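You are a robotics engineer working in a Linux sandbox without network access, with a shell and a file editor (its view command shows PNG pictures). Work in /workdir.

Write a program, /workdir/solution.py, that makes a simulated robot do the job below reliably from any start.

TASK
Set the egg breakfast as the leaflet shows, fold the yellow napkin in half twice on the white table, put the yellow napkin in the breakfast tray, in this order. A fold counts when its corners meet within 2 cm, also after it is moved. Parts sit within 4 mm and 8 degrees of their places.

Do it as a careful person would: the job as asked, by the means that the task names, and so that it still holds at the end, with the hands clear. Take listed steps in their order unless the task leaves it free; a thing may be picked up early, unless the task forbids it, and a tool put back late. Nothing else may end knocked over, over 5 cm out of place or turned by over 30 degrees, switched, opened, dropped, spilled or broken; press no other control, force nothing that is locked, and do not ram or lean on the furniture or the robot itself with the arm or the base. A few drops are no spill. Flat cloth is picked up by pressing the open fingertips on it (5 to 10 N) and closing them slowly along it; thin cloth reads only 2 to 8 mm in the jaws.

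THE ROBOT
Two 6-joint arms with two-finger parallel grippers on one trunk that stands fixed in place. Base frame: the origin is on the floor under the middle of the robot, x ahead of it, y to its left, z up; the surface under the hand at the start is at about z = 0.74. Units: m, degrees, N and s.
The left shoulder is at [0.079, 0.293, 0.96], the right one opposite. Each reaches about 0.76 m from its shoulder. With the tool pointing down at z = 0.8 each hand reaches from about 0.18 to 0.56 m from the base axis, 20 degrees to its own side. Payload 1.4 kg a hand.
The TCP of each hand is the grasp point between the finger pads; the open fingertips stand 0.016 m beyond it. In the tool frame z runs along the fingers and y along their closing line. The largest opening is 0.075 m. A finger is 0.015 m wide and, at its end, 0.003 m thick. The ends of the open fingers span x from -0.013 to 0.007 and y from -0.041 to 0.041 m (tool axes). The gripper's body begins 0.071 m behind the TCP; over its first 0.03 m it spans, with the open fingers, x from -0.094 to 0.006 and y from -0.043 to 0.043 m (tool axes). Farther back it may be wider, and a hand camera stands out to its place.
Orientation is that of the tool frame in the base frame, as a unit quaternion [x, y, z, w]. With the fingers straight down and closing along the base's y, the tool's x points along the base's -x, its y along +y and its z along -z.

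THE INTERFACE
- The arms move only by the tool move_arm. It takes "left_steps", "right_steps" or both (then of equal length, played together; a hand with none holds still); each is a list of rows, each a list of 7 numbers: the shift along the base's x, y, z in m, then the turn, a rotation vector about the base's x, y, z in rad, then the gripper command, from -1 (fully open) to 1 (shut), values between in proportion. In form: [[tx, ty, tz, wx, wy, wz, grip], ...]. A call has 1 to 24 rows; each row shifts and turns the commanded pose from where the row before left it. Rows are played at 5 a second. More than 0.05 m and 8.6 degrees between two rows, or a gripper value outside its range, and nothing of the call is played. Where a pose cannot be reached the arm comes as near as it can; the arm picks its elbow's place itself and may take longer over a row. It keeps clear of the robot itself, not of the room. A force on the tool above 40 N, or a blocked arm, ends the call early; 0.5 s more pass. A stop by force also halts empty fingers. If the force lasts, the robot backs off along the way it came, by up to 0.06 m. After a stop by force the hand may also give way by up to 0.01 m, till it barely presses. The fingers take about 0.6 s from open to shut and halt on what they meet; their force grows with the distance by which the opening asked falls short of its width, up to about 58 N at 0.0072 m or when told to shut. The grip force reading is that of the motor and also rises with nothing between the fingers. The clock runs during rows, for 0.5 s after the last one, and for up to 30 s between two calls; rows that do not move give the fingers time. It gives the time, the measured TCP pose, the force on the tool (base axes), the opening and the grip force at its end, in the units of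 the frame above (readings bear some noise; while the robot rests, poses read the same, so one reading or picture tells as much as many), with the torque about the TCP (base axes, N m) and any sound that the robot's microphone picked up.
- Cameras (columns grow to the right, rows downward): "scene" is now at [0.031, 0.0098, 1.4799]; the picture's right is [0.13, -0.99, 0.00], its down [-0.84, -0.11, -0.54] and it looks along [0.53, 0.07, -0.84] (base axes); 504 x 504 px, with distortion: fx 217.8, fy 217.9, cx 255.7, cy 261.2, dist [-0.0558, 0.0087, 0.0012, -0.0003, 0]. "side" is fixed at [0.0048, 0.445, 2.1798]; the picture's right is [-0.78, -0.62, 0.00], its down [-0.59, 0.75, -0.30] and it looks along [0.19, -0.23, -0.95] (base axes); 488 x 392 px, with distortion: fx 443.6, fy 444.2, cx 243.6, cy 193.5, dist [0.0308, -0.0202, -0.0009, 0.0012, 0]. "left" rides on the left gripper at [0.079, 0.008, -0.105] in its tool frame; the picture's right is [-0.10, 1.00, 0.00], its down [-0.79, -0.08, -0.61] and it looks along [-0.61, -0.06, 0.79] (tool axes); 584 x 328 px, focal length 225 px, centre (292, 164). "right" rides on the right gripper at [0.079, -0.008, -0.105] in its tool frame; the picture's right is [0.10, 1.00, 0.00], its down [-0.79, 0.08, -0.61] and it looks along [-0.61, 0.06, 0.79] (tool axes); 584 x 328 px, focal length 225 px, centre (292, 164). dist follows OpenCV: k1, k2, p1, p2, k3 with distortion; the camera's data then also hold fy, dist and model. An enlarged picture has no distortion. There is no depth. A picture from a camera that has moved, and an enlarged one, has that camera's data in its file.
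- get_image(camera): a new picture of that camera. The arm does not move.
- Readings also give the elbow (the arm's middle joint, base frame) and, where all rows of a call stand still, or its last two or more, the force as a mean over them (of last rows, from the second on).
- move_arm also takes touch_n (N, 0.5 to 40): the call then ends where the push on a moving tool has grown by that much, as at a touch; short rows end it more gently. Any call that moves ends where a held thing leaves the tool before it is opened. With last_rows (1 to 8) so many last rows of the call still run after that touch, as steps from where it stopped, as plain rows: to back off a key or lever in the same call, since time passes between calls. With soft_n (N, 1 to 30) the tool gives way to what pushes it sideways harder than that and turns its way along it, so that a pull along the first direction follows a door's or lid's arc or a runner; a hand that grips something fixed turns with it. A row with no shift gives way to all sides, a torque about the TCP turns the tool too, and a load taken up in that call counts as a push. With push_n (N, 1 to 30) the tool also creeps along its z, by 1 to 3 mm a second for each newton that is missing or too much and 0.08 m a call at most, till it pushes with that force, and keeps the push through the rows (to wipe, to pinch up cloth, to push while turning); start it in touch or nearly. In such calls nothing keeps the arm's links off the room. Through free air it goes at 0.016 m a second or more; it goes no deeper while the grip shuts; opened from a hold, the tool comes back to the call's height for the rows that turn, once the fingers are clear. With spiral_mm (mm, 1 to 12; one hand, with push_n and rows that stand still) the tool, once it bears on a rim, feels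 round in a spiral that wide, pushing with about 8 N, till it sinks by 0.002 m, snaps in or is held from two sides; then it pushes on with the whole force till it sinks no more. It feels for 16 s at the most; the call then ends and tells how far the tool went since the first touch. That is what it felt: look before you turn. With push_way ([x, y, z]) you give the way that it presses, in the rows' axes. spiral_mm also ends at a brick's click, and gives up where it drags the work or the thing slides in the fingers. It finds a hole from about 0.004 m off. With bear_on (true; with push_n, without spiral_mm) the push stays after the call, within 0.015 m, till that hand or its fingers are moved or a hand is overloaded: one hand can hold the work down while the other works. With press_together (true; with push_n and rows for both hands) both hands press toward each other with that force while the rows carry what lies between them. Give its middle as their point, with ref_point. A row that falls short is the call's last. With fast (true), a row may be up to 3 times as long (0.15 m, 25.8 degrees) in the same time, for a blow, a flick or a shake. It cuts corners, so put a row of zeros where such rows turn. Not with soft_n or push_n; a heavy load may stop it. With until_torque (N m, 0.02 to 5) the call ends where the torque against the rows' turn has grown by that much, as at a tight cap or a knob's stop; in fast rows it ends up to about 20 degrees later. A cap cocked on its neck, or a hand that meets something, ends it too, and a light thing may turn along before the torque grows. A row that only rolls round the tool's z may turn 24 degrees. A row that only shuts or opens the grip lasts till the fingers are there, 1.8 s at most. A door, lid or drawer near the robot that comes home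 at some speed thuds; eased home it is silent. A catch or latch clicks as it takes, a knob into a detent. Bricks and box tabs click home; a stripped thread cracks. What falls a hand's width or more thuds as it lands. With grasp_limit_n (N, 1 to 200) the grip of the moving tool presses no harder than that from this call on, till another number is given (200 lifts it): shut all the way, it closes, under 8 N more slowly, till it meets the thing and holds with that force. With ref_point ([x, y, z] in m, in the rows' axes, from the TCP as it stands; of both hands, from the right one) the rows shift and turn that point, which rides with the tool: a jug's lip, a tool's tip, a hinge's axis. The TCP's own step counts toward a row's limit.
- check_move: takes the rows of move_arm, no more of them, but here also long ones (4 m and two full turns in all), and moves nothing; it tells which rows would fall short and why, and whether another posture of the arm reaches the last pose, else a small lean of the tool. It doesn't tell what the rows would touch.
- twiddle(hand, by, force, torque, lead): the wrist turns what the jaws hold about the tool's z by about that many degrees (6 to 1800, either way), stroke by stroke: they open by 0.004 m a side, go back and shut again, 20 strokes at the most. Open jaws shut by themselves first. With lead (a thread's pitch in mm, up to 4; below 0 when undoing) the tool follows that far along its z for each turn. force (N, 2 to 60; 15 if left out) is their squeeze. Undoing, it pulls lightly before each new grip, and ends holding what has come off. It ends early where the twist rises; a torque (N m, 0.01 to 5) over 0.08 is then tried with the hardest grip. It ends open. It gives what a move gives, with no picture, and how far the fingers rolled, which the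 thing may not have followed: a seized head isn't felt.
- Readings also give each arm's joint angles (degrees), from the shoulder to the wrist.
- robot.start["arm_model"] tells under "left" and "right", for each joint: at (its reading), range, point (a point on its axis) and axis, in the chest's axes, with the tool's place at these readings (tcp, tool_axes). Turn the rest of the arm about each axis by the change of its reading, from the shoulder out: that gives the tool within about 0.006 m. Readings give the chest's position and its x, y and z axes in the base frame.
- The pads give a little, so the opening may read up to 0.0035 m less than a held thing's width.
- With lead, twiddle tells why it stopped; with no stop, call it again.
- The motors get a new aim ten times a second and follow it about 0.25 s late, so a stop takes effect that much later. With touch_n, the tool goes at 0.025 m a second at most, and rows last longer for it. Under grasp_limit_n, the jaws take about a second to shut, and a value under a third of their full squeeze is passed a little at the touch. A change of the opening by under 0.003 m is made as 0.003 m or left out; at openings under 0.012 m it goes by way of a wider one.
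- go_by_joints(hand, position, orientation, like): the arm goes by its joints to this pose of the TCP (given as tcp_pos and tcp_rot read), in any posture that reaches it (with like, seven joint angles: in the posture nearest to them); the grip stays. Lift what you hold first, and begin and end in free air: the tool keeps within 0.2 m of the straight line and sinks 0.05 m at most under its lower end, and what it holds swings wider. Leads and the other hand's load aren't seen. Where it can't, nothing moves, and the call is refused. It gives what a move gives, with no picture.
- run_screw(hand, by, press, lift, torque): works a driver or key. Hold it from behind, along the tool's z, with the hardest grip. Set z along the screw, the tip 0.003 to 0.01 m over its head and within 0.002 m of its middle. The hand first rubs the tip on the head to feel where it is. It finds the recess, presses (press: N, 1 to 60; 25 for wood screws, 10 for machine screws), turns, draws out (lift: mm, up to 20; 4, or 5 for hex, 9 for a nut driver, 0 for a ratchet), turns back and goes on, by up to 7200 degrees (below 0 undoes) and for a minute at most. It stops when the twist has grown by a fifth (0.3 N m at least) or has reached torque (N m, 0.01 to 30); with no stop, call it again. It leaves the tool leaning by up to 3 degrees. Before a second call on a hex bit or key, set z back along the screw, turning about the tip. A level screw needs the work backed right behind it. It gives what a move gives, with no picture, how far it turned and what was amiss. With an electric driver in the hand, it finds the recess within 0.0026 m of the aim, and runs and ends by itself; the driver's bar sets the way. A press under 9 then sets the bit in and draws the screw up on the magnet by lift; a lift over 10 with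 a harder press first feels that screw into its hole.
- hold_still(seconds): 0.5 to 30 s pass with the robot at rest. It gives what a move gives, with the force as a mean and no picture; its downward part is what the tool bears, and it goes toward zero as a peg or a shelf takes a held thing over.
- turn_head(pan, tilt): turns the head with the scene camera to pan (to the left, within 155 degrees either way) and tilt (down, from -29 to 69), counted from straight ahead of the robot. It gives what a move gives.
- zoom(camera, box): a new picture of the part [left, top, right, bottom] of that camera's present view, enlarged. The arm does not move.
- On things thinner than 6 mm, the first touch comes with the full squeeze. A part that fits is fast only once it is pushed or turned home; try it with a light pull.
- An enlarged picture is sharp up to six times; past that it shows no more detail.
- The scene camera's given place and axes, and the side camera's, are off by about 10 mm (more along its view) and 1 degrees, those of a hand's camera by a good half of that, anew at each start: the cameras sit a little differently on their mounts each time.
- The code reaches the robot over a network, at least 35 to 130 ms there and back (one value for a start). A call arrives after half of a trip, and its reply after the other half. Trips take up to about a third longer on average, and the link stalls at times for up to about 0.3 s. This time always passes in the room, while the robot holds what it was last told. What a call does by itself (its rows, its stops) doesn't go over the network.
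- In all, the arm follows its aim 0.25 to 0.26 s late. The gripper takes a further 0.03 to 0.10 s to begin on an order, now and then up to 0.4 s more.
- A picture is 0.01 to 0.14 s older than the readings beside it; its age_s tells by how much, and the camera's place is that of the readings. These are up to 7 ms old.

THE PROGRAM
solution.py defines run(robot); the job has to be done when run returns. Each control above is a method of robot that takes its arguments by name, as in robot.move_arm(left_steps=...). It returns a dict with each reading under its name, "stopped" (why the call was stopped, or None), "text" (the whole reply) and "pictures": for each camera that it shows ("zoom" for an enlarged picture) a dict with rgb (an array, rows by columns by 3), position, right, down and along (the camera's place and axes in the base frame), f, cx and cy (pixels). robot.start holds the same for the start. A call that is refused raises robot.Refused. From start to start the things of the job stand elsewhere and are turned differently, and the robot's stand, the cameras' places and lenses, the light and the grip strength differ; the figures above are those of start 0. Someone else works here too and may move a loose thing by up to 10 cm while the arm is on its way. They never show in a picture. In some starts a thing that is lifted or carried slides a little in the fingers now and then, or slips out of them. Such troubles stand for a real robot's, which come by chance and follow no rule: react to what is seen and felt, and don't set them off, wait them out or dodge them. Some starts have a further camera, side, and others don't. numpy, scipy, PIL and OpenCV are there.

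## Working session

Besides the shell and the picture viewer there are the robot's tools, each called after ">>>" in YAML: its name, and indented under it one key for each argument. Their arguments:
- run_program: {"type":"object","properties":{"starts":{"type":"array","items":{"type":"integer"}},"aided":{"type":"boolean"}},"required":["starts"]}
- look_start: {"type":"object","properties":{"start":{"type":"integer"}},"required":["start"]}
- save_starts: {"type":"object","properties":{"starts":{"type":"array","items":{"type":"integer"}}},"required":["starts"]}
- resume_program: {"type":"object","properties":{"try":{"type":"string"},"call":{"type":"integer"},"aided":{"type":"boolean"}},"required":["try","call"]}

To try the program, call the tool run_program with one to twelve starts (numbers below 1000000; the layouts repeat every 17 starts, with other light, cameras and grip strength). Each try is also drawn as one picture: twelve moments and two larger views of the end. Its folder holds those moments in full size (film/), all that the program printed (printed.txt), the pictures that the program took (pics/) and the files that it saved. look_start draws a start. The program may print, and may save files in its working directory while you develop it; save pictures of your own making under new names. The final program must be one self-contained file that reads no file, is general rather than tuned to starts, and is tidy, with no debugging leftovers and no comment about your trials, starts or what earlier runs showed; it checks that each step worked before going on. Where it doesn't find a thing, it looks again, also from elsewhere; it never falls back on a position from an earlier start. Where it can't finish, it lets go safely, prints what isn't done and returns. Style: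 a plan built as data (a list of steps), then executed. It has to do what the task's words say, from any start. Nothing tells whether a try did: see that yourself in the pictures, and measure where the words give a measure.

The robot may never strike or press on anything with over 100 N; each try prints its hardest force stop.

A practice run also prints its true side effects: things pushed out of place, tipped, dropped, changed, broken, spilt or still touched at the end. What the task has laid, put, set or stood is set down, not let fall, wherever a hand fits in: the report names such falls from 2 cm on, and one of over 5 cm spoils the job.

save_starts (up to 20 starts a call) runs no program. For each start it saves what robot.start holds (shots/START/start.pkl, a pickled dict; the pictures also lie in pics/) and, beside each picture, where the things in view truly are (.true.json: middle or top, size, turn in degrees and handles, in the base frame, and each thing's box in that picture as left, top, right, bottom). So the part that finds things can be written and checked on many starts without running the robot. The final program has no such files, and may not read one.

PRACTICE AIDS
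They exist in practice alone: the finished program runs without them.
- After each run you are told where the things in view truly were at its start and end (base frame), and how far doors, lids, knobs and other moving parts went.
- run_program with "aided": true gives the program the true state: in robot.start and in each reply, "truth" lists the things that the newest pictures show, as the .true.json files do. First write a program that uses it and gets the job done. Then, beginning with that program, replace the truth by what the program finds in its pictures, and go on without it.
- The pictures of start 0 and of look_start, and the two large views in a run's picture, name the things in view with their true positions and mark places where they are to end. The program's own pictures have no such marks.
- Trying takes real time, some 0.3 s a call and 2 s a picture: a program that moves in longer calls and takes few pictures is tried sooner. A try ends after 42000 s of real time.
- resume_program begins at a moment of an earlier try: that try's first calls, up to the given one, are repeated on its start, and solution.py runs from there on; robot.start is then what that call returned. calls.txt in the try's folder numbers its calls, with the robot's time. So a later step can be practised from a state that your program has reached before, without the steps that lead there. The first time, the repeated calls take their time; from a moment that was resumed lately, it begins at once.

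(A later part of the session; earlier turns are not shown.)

View /workdir/tmp/m1.png

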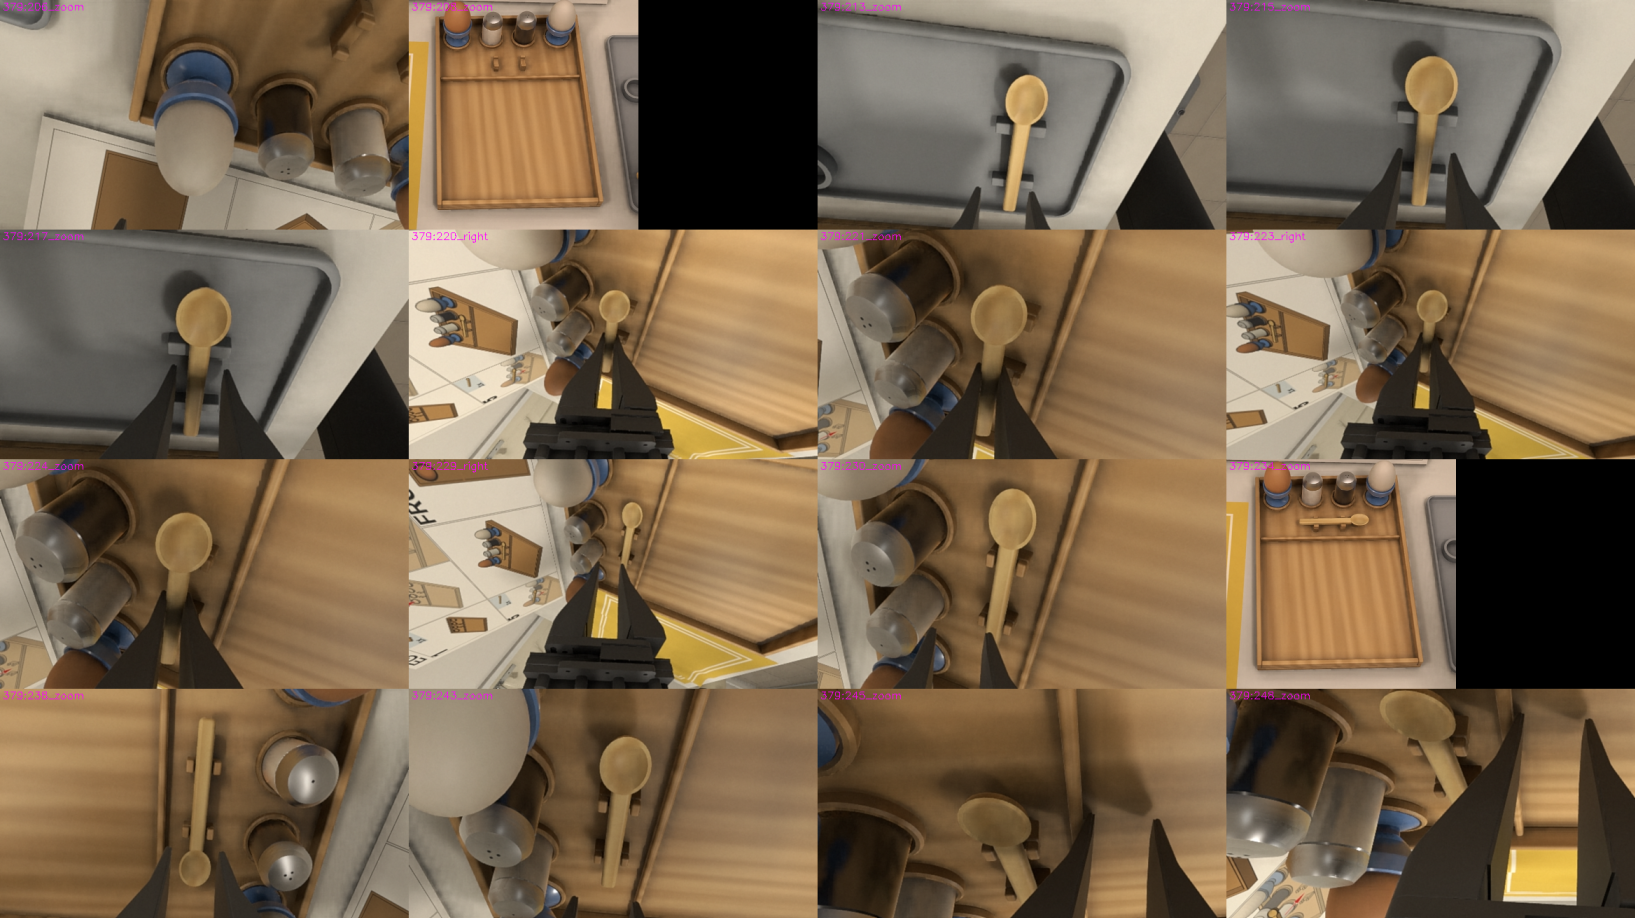

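View /workdir/tmp/m.png

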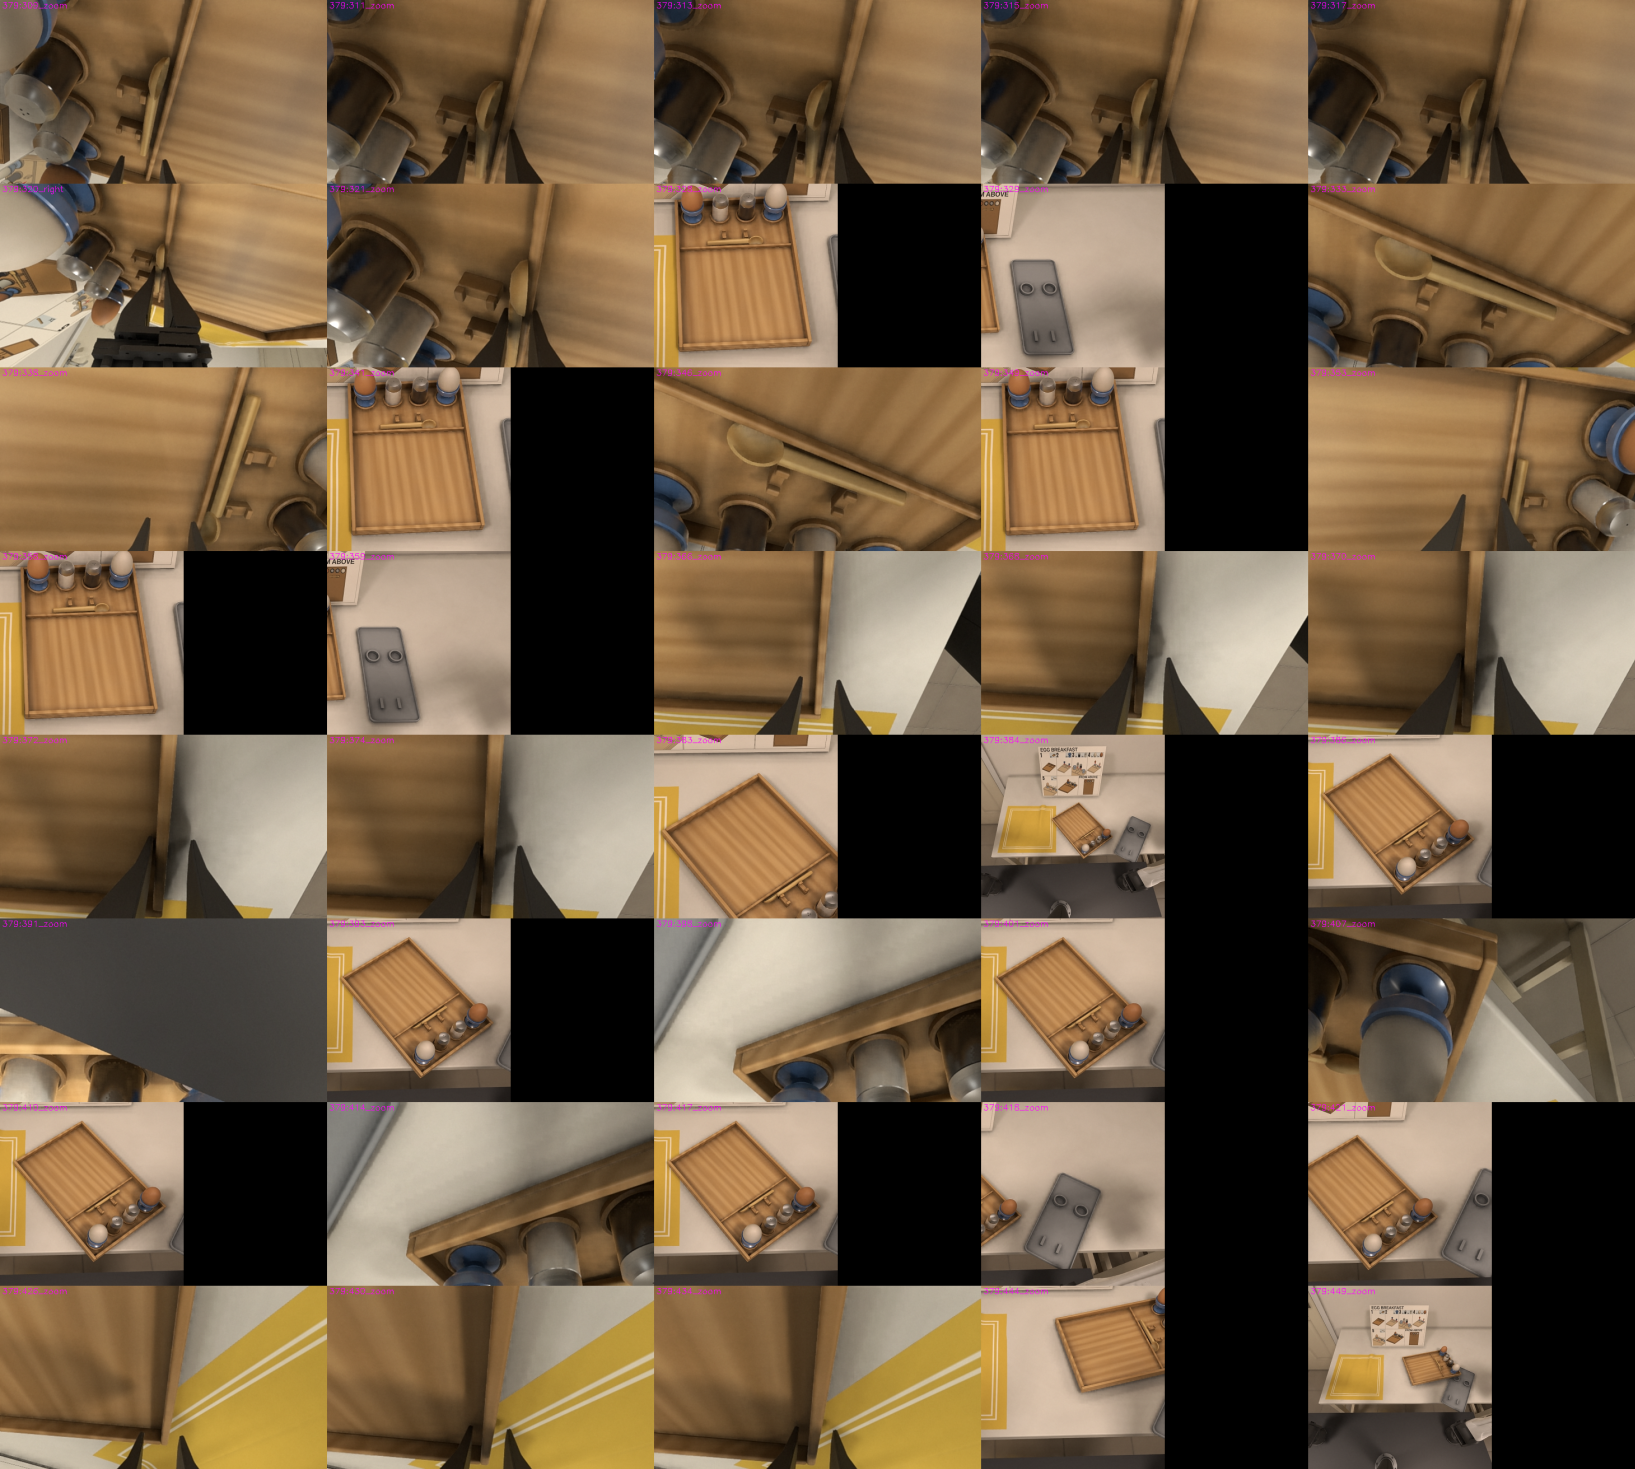

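```bash
cd /workdir; wc -l src/p*.py; cat src/p8_parts.py
```

```text
   145 src/p1_math.py
   263 src/p2_vision.py
   325 src/p3_shapes.py
   286 src/p4_robot.py
   133 src/p5_belief.py
    71 src/p6_find.py
   135 src/p7_cell.py
   532 src/p8_parts.py
   113 src/p9a_napkin_sight.py
   179 src/p9b_hands.py
   620 src/p9c_folder.py
    63 src/p9d_job.py
  2865 total

# ---------------------------------------------------------------- setting the parts

class Part(Thing):
    """A thing to be set, with the grip force that it bears, its seat and, if it rests on one, another part.

    It is `placed` while it rests in the seat, and `sits` if it does so properly.  `home` is a flat spot that it has left.
    """

    def __init__(self, name, shape, squeeze, seat, base=None):
        super().__init__(shape, None)
        self.name, self.squeeze, self.seat, self.base = name, squeeze, seat, base
        self.doubt, self.home, self.placed, self.sits, self.mistakes = None, None, False, False, []


class Route:
    """The way into a seat.

    The soft arm cannot hit a snug ring or a slot, so the part's low edge is dipped in and drawn against the wall.
    Each stage has its number of rows, the part's lean towards that wall (degrees), how far the part stays back from it
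    and above the seat (mm), the pull towards the wall and the push down (N).  Each try has its shift towards the wall,
    and the height above the seat at which the part counts as in (mm).
    """

    def __init__(self, stages, tries):
        self.stages, self.tries = stages, np.array(tries) * MM


RING = Route([(0, 8, 6, 13, 0, 0), (4, 8, 6, 2, 0, 0), (3, 8, 0, 2, 0, 0.5), (2, 8, 0, 2, 1.8, 0.5), (6, 0, 0, 0, 1.8, 0.5),
              (2, 0, 0, 0, 1, 1.5)], [(0, 2.6), (-2.5, 3.1), (2.5, 3.6), (-1, 4.1)])
BOWL = Route([(0, 0, 0, 11, 0, 0), (5, 0, 0, 0, 0, 0), (2, 0, 0, 0, 0, 2)], [(0, 3.5), (0, 6), (0, 8)])
SLOT = Route([(0, 0, 3, 14, 0, 0), (5, 0, 3, 2, 0, 0), (4, 0, -2, 1, 0.8, 0.2), (2, 0, -2, 1, 1.4, 0.5), (2, 0, 0, 0, 0.8, 1.2)],
             [(0, 3.4), (2.5, 3.6), (-2.5, 3.9), (1, 4.2)])


class Seat:
    """A place in the tray's frame, which covers a part up to the height `hidden`, and the route into it."""

    def __init__(self, T, route, hidden=-1.0):
        self.pose, self.route, self.hidden = T, route, hidden


def hover(T):
    """The pose from which the hand looks at a thing, and goes straight to its grip at T."""
    return shifted(T, 25 * MM * Z - 35 * MM * T[:3, 2])


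def tilts_by(angles, ways=6):
    """Rotation vectors that tip a thing by some angles to all sides, and the one that doesn't."""
    return np.array([0 * X] + [angle * DEG * level(2 * np.pi * k / ways) for angle in angles for k in range(ways)])


def apparent(shift, ray):
    """The length of a shift, with its part along a camera's ray counting less, as that is seen less well."""
    return norm(shift - 0.6 * (shift @ unit(ray)) * unit(ray))


class Setter:
    """Finds the parts, and sets them in the tray with the right hand."""

    def __init__(self, cell, parts):
        self.cell, self.body, self.belief, self.arm = cell, cell.body, cell.belief, cell.body.right
        self.parts, self.views = parts, []
        self.origin = self.anchor = None
        cell.things += parts

    # ---- seeing from afar

    def veiled(self, picture, part=None):
        """The picture without what covers a part or, with no part, without the parts that don't sit in the tray."""
        picture = picture.copy()
        for other in self.parts:
            if other.pose is not None and other is not part:
                if not other.sits if part is None else (norm(other.middle - picture.eye) < norm(part.middle - picture.eye) and
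                                                        norm(other.middle[:2] - part.middle[:2]) > 0.015):
                    picture.block(other.surface, 1.5 * MM * picture.scale(other.middle))
        return picture

    def see_tray(self, arm, pictures, within):
        """Learns from pictures of the tray and of what sits in it, and corrects their poses by it."""
        load = [(Sunk(part.shape, part.seat.hidden), part.seat.pose) for part in self.parts if part.sits]
        fit = self.belief.see_tray(arm, [self.veiled(picture) for picture in pictures], within, load)
        if fit:
            for picture in pictures:
                picture.pose = self.belief.tray @ inv(fit.pose) @ picture.pose
            for part in self.parts:
                part.pose = self.belief.tray @ part.seat.pose if part.sits else part.pose
        return fit

    def overview(self):
        """The head's picture of the tray, with the arms out of the way."""
        self.withdraw()
        self.cell.park(*self.body.arms)
        self.belief.loosen_tray(3 * MM)
        for _ in range(2):
            picture = self.cell.tray_picture(self.belief.tray)
            if self.see_tray(None, [picture], 12 * MM):
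                return picture
            self.cell.find_tray()
        raise Trouble('the tray is not where it was')

    def survey(self):
        """Finds the tray and the loose parts anew, and looks farther afield for those not found."""
        tray, self.views = self.overview(), []
        for part in self.parts:
            part.pose, part.placed = part.pose if part.sits else None, part.sits
        for pictures in self.outlooks(tray):
            self.views += pictures
            if self.search(pictures):
                break

    def outlooks(self, tray):
        """Sets of pictures: the tray and the place to its right, the rest of the table, then views from the hand."""
        x, y = self.belief.tray[:2, 3]
        yield [tray, self.belief.look(None, box(x - 0.19, x + 0.2, y - 0.53, y - 0.11, TABLE, TABLE + 0.05))]
        yield [self.belief.look(None, box(0.2, 0.75, y + side, y + side + 0.45)) for side in (-0.85, -0.3, 0.08)]
        for turn in (-25, 0, 30):
            R = pointing(turn * DEG, 35 * DEG)
            self.cell.travel({self.arm: pose(self.arm.base * [1, 1, 0] + 0.42 * level(turn * DEG) + (SAFE + 0.06) * Z, R)})
            yield [self.belief.look(self.arm)]

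    def view_of(self, part):
        """The picture from afar that shows a part best."""
        return max(self.views, key=lambda p: p.shows(p.project(part.surface)).mean() ** 4 * p.scale(part.middle))

    def search(self, pictures):
        """Looks all over the pictures for the parts that are lost, clearest first.  Tells whether all are found."""
        lost, finds = [part for part in self.parts if part.pose is None], []
        nearest = self.belief.tray[0, 3] - TRAY.HALF[1] - 0.06
        for picture in pictures:
            white = self.cell.whites['scene'] if picture is self.views[0] else picture.white()
            for shape in {part.shape for part in lost}:
                alike = [part for part in lost if part.shape is shape]
                fits = [appraise(picture, white, shape, self.belief.tray @ part.seat.pose, spread(3 * MM, 8 * DEG)) for part in alike]
                for fit in fits + scan(picture, white, shape, nearest):
                    middle = apply(fit.pose, shape.middle)
                    mistakes = sum(norm(middle - place) < 0.025 for part in alike for place in part.mistakes)
                    finds.append((fit.score * 0.7 ** mistakes, middle, fit.pose, alike))
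        for score, middle, T, alike in sorted(finds, key=first, reverse=True):
            part = next((part for part in alike if part.pose is None), None)
            if part and score > 0.28 and all(other.pose is None or other.distance(middle) > 4 * MM for other in self.parts):
                part.pose, part.doubt = T, None
        return all(part.pose is not None for part in lost)

    # ---- seeing from the hand

    def close_up(self, points, margin):
        """An enlarged picture from the hand that holds the points with a margin."""
        return self.belief.look(self.arm, lattice(points[::5], box(*[-margin, margin] * 3)))

    def inspect(self, part):
        """Finds a part that was seen from afar again, in the stance that both cameras bear out."""
        picture = self.veiled(self.close_up(part.surface, 22 * MM), part)
        scene, shape, middle = self.view_of(part), part.shape, part.middle
        guesses = [part.pose] + [held_at(middle, T[:3, :3], shape.middle) for T in shape.stances() if shape is not SPOON]
        afar = [Fit(shape, [scene], T, resting_doubt(shape, T, 5 * MM), 4 * MM, middle) for T in guesses]
        afar = afar[:2] + sorted(afar[2:], key=lambda fit: -fit.support)[:4 if isinstance(shape, Egg) else 2]
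        wide = spread(np.array([8, 8, 5]) * MM, 0.5 * DEG)
        near = [seek(picture, shape, fit.pose, fit.covariance + wide, middle, 26 * MM) for fit in afar]
        scores = [0.5 * a.support + b.support - (a.strain + b.strain) / 300 + 0.06 * upright(b.pose) for a, b in zip(afar, near)]
        fit = near[int(np.argmax(scores))]
        if isinstance(shape, Shaker) and not upright(fit.pose) and shape.capped(picture, fit.pose) < 0:
            fit = Fit(shape, [picture], shape.reversed(fit.pose), fit.covariance + wide / 9, 3 * MM, middle)
        if fit.support < 0.35 or fit.count < 25:
            part.mistakes.append(middle)
            raise Trouble(f'the {part.name} is not where it was seen')
        part.pose, part.doubt = fit.pose, fit.covariance

    def follow(self, part):
        """Fits a resting part anew, after the hand has moved."""
        shape = Sunk(part.shape, part.seat.hidden) if part.placed else part.shape
        picture = self.veiled(self.close_up(part.surface, 14 * MM), part)
        across = unit(np.cross(part.middle - picture.eye, Z))
        ways = across, unit(np.cross(across, part.middle - picture.eye))
        fit = likelier(lambda reach: seek(picture, shape, part.pose, part.doubt + spread(reach / 2, 0.4 * DEG),
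                                          part.middle, reach, ways), 5 * MM, 16 * MM)
        if fit.support < 0.3:
            raise Trouble(f'the {part.name} is not where it should be')
        part.pose, part.doubt = fit.pose, fit.covariance

    def seat_view(self, part):
        """A close-up of a part and its seat's surroundings, and the correction that the tray gives to its pose."""
        floor = box(-0.022, 0.022, -0.022, 0.022) + self.site(part) * [1, 1, 0]
        whole, picture = self.belief.look(self.arm), self.close_up(np.vstack([part.surface, floor.repeat(5, 0)]), 12 * MM)
        before = picture.pose
        for within in (10 * MM, 30 * MM):
            if self.see_tray(self.arm, [whole, picture], within):
                return self.veiled(picture, part), picture.pose @ inv(before)
            self.belief.loosen_tray(5 * MM)
        raise Trouble('the tray is not where it was')

    def sight(self, part):
        """Sees how the part lies in the fingers, where it may have slid, and where that puts it over the tray."""
        arm, shape = self.arm, part.shape
        if not self.holds(part):
            raise Trouble(f'the {part.name} has slipped out')
        tool, part.pose = arm.pose, arm.pose @ arm.load.pose
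        picture, correction = self.seat_view(part)
        tool = correction @ tool
        pad, axis = apply(tool, 9 * MM * Z), tool[:3, 1]
        across = unit(np.cross(axis, pad - picture.eye))
        frame = np.c_[across, axis, np.cross(across, axis)]

        def fitted(slid):
            doubt = spread(np.array([1.5, 0.6, 1]) * MM, 0.6 * DEG, frame)
            if not slid:
                return Fit(shape, [picture], tool @ self.anchor, doubt, 4 * MM, pad)
            swing = 0 if isinstance(shape, Egg) else 7 * DEG
            doubt = doubt + spread(np.array([3, 0, 1.5]) * MM, [DEG, swing, DEG], frame) + spread(shape.width / 6 * Z, 0)
            turns = np.unique(np.arange(-2, 3) * 1.7 * swing)[:, None] * axis
            return seek(picture, shape, tool @ self.anchor, doubt, pad, 0.4 * shape.width + 2 * MM, frame.T[::2], turns)

        fit = likelier(fitted, False, True)
        if fit.support < 0.2:
            raise Trouble(f'the {part.name} does not show in the fingers')
        arm.load.pose, part.pose = inv(tool) @ fit.pose, fit.pose
        if norm(fit.x * [1, 1, 1, 0.04, 0.04, 0.04]) > 3.5 * MM:
            self.anchor = arm.load.pose

    def check(self, part):
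        """Sees how a part has come to rest in its seat: from the hand and, unless a ring holds it, from the head."""
        part.pose, part.placed = self.belief.tray @ part.seat.pose, True
        pictures, tray = [self.seat_view(part)[0]], self.belief.tray
        if part.seat.route is not RING:
            pictures.append(self.veiled(self.overview(), part))
            pictures[0].pose = self.belief.tray @ inv(tray) @ pictures[0].pose
        part.sits = self.judge(part, pictures) < (0.88 if part.seat.route is RING else 0.75)

    def judge(self, part, pictures):
        """Fits a part in its seat, and tells how much of the leeway of 4 mm and 8 degrees it clearly takes up."""
        shape, seat, T = part.shape, part.seat, self.belief.tray @ part.seat.pose
        doubt, pivot, turns = spread(np.array([2.5, 2.5, 2]) * MM, np.array([8, 2, 3]) * DEG, T), shape.middle, tilts_by([])
        if seat.route is BOWL:
            doubt, pivot, turns = spread(0.6 * MM, 15 * DEG), shape.BALL, tilts_by([11, 23, 36])
        elif seat.route is RING:
            doubt, pivot, turns = spread(2 * MM, 8 * DEG), 0 * X, tilts_by([11, 25])
        seen, pivot = Sunk(shape, seat.hidden), apply(T, pivot)

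        def fitted(askew):
            starts = [seek(picture, seen, T, doubt, pivot, 3 * np.sqrt(doubt[0, 0]), turns=turns).x
                      for picture in pictures] if askew else [np.zeros(6)]
            return max((Fit(seen, pictures, T, doubt, 2.5 * MM, pivot, x) for x in starts), key=lambda fit: fit.support)

        fit = likelier(fitted, False, True)
        if fit.support < 0.22:
            raise Trouble(f'the {part.name} has not stayed where it was put')
        part.pose, part.doubt = fit.pose, fit.covariance
        shift = max(apparent(part.middle - apply(T, shape.middle), part.middle - picture.eye) for picture in pictures)
        tilt = norm(between(part.pose[:3, shape.AXIS], T[:3, shape.AXIS]))
        return max(shift / (4 * MM), tilt / (8 * DEG)) - max(0, 0.7 - fit.support)

    def holds(self, part):
        return -5 * MM < self.arm.gap - part.shape.width < 3 * MM

    # ---- planning

    def site(self, part):
        return (self.belief.tray @ part.seat.pose)[:3, 3]

    def opening(self, part):
        return part.shape.width + 14 * MM

    def wall(self, part, place):
        """The way to the wall that guides a part: a ring's near side, or the slot's side towards the tray's bed."""
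        return -self.belief.tray[:3, 1] if part.seat.route is SLOT else unit((self.arm.base - place) * [1, 1, 0])

    def staged(self, part, place, stage):
        """The motion that takes a part from a place to a stage of its route there, and the force at that stage."""
        _, lean, back, height, pull, push = stage
        way = self.wall(part, place)
        x = np.r_[(height * Z - back * way) * MM, lean * DEG * np.cross(Z, way)]
        return nudge(x, place + 0.4 * part.shape.width * way), pull * way - push * Z

    def rating(self, part, U, place, seating, bound=np.inf):
        """The cost of the tool's pose U for a part at a place, where it may be about to be seated."""
        arm = self.arm
        if U[2, 2] > -0.3 or arm.margin(U) < 1.5 * DEG:
            return np.inf
        poses = [U, hover(U)] + ([self.staged(part, place, part.seat.route.stages[1])[0] @ U] if seating else [])
        margin, q = min(map(arm.margin, poses + [shifted(U, 0.03 * Z)])), arm.inverse(U)
        cost = (max(0, 12 * DEG - margin) / (4 * DEG)) ** 2 + (max(0, 22 * MM - arm.slack(U)) / (5 * MM)) ** 2
        cost += (q[4] / (40 * DEG)) ** 2 + (q[5] / (70 * DEG)) ** 2
        if margin < 1.5 * DEG or cost > bound:
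            return np.inf
        cups = [other for other in self.parts if other.shape is CUP and other.sits and norm(other.middle[:2] - place[:2]) < 0.022]
        centres, radii = arm.spheres(U, part.shape.width)
        room = min([self.cell.clearance(arm, P, self.opening(part), [part] + cups, part.shape is SPOON, loaded=False)
                    for P in poses + [blend(U, poses[1], 0.3)]] + [arm.guard(P) - 5 * MM for P in poses] +
                   [3 * (cup.distance(centres) - radii).min() for cup in cups])
        return cost + (max(0, 9 * MM - room) / (2.5 * MM)) ** 2 + 20 * max(0, -room / MM) if room > -4 * MM else np.inf

    def reach(self, part, hold, turns, seating):
        """The cost and the best pose of the tool that has this hold on a part in one of some poses."""
        best = np.inf, None
        for T, cost in turns:
            if cost < best[0]:
                cost += self.rating(part, T @ hold, T[:3, 3], seating, best[0] - cost)
                best = min(best, (cost, T @ hold), key=first)
        return best

    def seatings(self, part):
        return part.shape.turns(self.belief.tray @ part.seat.pose, part.seat.route is not RING)

    def ways(self, part, turns, seating=False, only=None):
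        """For each hold, what reach gives, with the hold's own cost shared between picking and placing."""
        ways = []
        for k, (hold, own) in enumerate(part.shape.holds()):
            cost, U = self.reach(part, hold, turns, seating) if only is None or only[k][1] is not None else (np.inf, None)
            ways.append((cost + own / 2, U, seating))
        return ways

    def stops(self, part):
        """Poses in which a part can be left for a while on a free, flat spot: upright ones first."""
        base, shape = self.arm.base, part.shape
        bed = lattice([-0.045 * X, 0.045 * X], [-0.04 * Y, 0.04 * Y]) + TRAY.BED
        spots = [spot for spot in [*apply(self.belief.tray, bed), *(other.home for other in self.parts if other.home is not None)]
                 if all(other is part or other.pose is None or other.distance(spot + 0.02 * Z) > 0.04 for other in self.parts)]
        spots = sorted(spots, key=lambda spot: abs(norm((spot - base)[:2]) - 0.35))[:3]
        standing = [pose(spot) for spot in spots if shape in (CUP, SALT, PEPPER)]
        return standing + [shifted(shape.lying(heading(spot - base) + turn * DEG), spot) for turn in (0, -50, 50, -95, 95) for spot in spots]

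    def plan(self, part, direct):
        """The tool's poses for picking and placing a part, and whether that is in its seat.

        A part that can't be brought to its seat in one grip is first put down elsewhere, turned a better way.
        """
        def cheapest(picks, ends):
            return min(((a[0] + b[0], a[1]) + b[1:] for a, b in zip(picks, ends)), key=first)

        picks, ends = self.ways(part, part.shape.turns(part.pose, False)), direct
        for stop in self.stops(part):
            if cheapest(picks, ends)[0] < 45:
                break
            later = 15 + cheapest(self.ways(part, part.shape.turns(stop, False), only=ends), ends)[0]
            if later < cheapest(picks, ends)[0]:
                places = self.ways(part, part.shape.turns(stop, True))
                ends = [min(end, (cost + later, U, False), key=first) for end, (cost, U, _) in zip(ends, places)]
        if cheapest(picks, ends)[0] == np.inf:
            raise Trouble(f'there is no way to grip the {part.name}')
        return cheapest(picks, ends)[1:]

    # ---- doing

    def pick(self, part):
        """Takes a part, and returns the tool's pose for placing it and whether that is in its seat."""
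        arm, body, direct = self.arm, self.body, self.ways(part, self.seatings(part), True)
        grip = pose(part.middle + 0.03 * Z, pointing(heading(part.middle - arm.base), 25 * DEG))
        with suppress(Trouble):
            grip = self.plan(part, direct)[0]
        for k in range(3):
            above = hover(grip)
            if norm(arm.target[:3, 3] - above[:3, 3]) > 0.025 or norm(rotvec(above @ inv(arm.target))) > 25 * DEG:
                self.withdraw()
                self.cell.travel({arm: self.raised(above, 0.03)}, {arm: self.opening(part)})
                body.move({arm: arm.line(above, 0.09)}, rest=1)
            elif k:
                break
            (self.inspect if part.doubt is None else self.follow)(part)
            grip, *end = self.plan(part, direct)
        spot = apply(inv(grip) @ part.pose, part.shape.waist)
        path = arm.line(hover(grip), 0.08) + arm.line(blend(grip, hover(grip), 0.2), 0.07, hover(grip))
        body.move({arm: path}, {arm: [self.opening(part)]}, rest=1)
        for k in range(4):
            self.follow(part)
            grip = held_at(apply(part.pose, part.shape.waist), self.square(part, grip), spot)
            if k == 3 or norm(grip[:3, 3] - arm.pose[:3, 3]) < (1.8 + 0.6 * k) * MM:
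                break
            body.adjust(arm, grip, free=part.shape is not SPOON)
        held, self.origin = inv(arm.pose) @ part.pose, (arm.pose, part.surface[:, 2].min())
        body.grip(arm, 0, 2, grasp_limit_n=part.squeeze)
        if not self.holds(part):
            raise Trouble(f'the {part.name} is not in the fingers')
        self.anchor = shifted(held, -apply(held, part.shape.waist)[1] * Y)
        if part.home is None and part.seat.route is RING and upright(part.pose):
            part.home = part.pose[:3, 3]
        arm.load, part.placed = Thing(part.shape, self.anchor), False
        return end

    def square(self, part, T):
        """The tool's rotation, corrected so that the closing line lies across the part's axis."""
        axis = part.pose[:3, part.shape.AXIS]
        return rot(between(T[:3, 1], unit(T[:3, 1] - (T[:3, 1] @ axis) * axis))) @ T[:3, :3]

    def raised(self, T, by):
        """A pose that much higher, drawn back as far as it takes to stay in reach."""
        back = unit((self.arm.base - T[:3, 3]) * [1, 1, 0])
        options = [shifted(T, by * Z + step * back) for step in np.arange(0, 0.05, 0.01)]
        return next((U for U in options if self.arm.margin(U) > 2 * DEG), T)

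    def withdraw(self):
        """Lifts the hand clear of the things if it is down among them."""
        arm = self.arm
        if arm.target[2, 3] < SAFE - 0.03:
            self.body.move({arm: arm.line(self.raised(arm.target, SAFE - 0.02 - arm.target[2, 3]), 0.1)})

    def carry(self, part, T):
        """Carries the part to the tool pose T, no higher than it takes to pass all else."""
        arm, routes = self.arm, []
        for height in (0.05, 0.07, 0.09, 0.11, 0.13):
            lifts = [max(TABLE + height - apply(U, arm.load.surface)[:, 2].min(), least)
                     for U, least in ((arm.target, 0.025), (T, 0.008))]
            start, end = self.raised(arm.target, lifts[0]), self.raised(T, lifts[1])
            swing = [self.raised(U, max(0, min(start[2, 3], end[2, 3]) - U[2, 3])) for U in arm.sweep(end, 0.14, start=start)]
            room = min(min(self.cell.clearance(arm, U, part.shape.width, [part], litter=0.012), arm.guard(U) + 12 * MM) for U in swing)
            routes.append((room, arm.line(start, 0.07) + swing + arm.line(T, 0.08, end)))
            if room > 24 * MM:
                break
        self.body.move({arm: max(routes, key=first)[1]}, rest=1)

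    def seated(self, part, aim):
        """The tool's pose that takes the part from where it was just seen to an aim."""
        shift, turn = part.shape.miss(part.pose, self.belief.tray @ aim)
        return nudge(np.r_[shift, turn], apply(part.pose, part.shape.waist * (part.shape is SPOON))) @ self.arm.pose

    def bring(self, part, T):
        """Carries the part over its seat, where the tool is to have the pose T, and returns the part's aim."""
        goal, _ = min(self.seatings(part), key=lambda way: norm(part.shape.miss(T @ self.arm.load.pose, way[0])[1]) / DEG + way[1] / 10)
        aim = inv(self.belief.tray) @ goal
        self.carry(part, shifted(self.staged(part, self.site(part), part.seat.route.stages[0])[0] @ T, 11 * MM * Z))
        self.sight(part)
        return aim

    def insert(self, part, aim, bias):
        """Lines the part up while the hand's camera watches it and the seat, then takes it along the seat's route.

        The route is shifted towards the guiding wall by the bias.  Returns how far the part has stayed above the aim.
        """
        arm, stages, site = self.arm, part.seat.route.stages, self.site(part)
        start, _ = self.staged(part, site, stages[0])
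        for k in range(4):
            self.body.adjust(arm, start @ self.seated(part, aim))
            self.sight(part)
            miss = motion(start @ self.seated(part, aim) @ inv(arm.pose), part.pose[:3, 3])
            if norm(miss[:3] * [1, 1, 0.5]) < (3 + 0.5 * k) * MM and norm(miss[3:]) < 3 * DEG:
                break
        home, path, pushes = shifted(self.seated(part, aim), bias * self.wall(part, site)), [arm.pose], [np.zeros(3)]
        for stage in stages[1:]:
            (offset, push), shares = self.staged(part, self.site(part), stage), np.arange(1, stage[0] + 1) / stage[0]
            path += [blend(path[-1], offset @ home, share) for share in shares]
            pushes += [pushes[-1] + share * (push - pushes[-1]) for share in shares]
        arm.goal, seen = arm.q, inv(arm.pose) @ part.pose
        self.body.move({arm: path[1:]}, pushes=pushes[1:], free=False)
        self.belief.loosen_tray(1.5 * MM)
        return -part.shape.miss(arm.pose @ seen, self.belief.tray @ aim)[0][2]

    def place(self, part, T):
        """Puts the part in its seat, lets go and looks at the result."""
        arm, aim = self.arm, self.bring(part, T)
        if self.rating(part, self.seated(part, aim), self.site(part), True) == np.inf:
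            _, T = self.reach(part, inv(arm.load.pose), self.seatings(part), True)
            if T is None:
                raise Trouble(f'the {part.name} lies badly in the fingers')
            aim = self.bring(part, T)
        for bias, height in part.seat.route.tries:
            if self.insert(part, aim, bias) < height:
                self.let_go()
                return self.check(part)
            self.body.adjust(arm, shifted(arm.pose, 20 * MM * Z), free=False)
            self.sight(part)
        raise Trouble(f'the {part.name} does not go into its place')

    def lay(self, part, T):
        """Puts the part down on a flat spot, with the tool at T."""
        self.carry(part, shifted(T, 12 * MM * Z))
        self.body.adjust(self.arm, T, speed=0.02, free=False)
        self.let_go()
        part.pose = None

    def let_go(self):
        """Eases off the arm, opens the fingers and draws back."""
        arm = self.arm
        arm.goal, arm.way = arm.q, np.zeros(6)
        self.body.move({arm: [arm.pose] * 4}, {arm: np.linspace(arm.gap, arm.gap + 11 * MM, 5)[[0, 1, 2, 4]]}, free=False)
        arm.load, arm.goal = None, arm.q
        up = shifted(arm.pose, 0.012 * Z)
        away = hover(arm.pose) if arm.margin(hover(arm.pose)) > 0 else self.raised(up, 0.02)
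        self.body.move({arm: arm.line(up, 0.04) + arm.line(away, 0.07, up)}, rest=1, free=False)

    def give_up(self, part):
        """Frees the hand after a trouble: what it still holds is put back where it was taken."""
        with suppress(Trouble):
            if self.arm.load and self.holds(part):
                T, floor = self.origin
                self.lay(part, shifted(T, (floor - apply(T, self.arm.load.surface)[:, 2].min()) * Z))
        if self.arm.opening == 0:
            self.let_go()
        part.pose, part.placed, part.sits = None, False, False

    def attempt(self, part):
        """Brings a part one grip nearer to its seat."""
        if part.pose is None:
            self.survey()
        if part.pose is None:
            raise Trouble(f'the {part.name} is not to be seen')
        T, seating = self.pick(part)
        (self.place if seating else self.lay)(part, T)

    def set(self, part):
        """Brings a part into its seat, whatever way it lies."""
        if part.base and not part.base.placed:
            raise Trouble(f'its {part.base.name} is missing')
        for _ in range(9):
            try:
                self.attempt(part)
            except Exception:
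                self.give_up(part)
            if part.sits:
                return
        raise Trouble(f'the {part.name} is not in its place')

    def review(self, limit):
        """Looks from the head whether the parts still sit within a share of their leeway; the eggs stand for their cups."""
        picture = self.overview()
        for part in self.parts:
            if part.sits and part.shape is not CUP:
                try:
                    part.sits = self.judge(part, [self.veiled(picture, part)]) < limit
                except Trouble:
                    self.give_up(part)

    def complete(self, limit):
        """Sets anew what is not in its place."""
        self.review(limit)
        for part in self.parts:
            if not part.sits and not any(other.base is part and other.placed for other in self.parts):
                with suppress(Trouble):
                    self.set(part)
        self.withdraw()
        self.cell.park(*self.body.arms)
        missing = [part.name for part in self.parts if not part.sits]
        if missing:
            raise Trouble('out of place: ' + ', '.join(missing))
```

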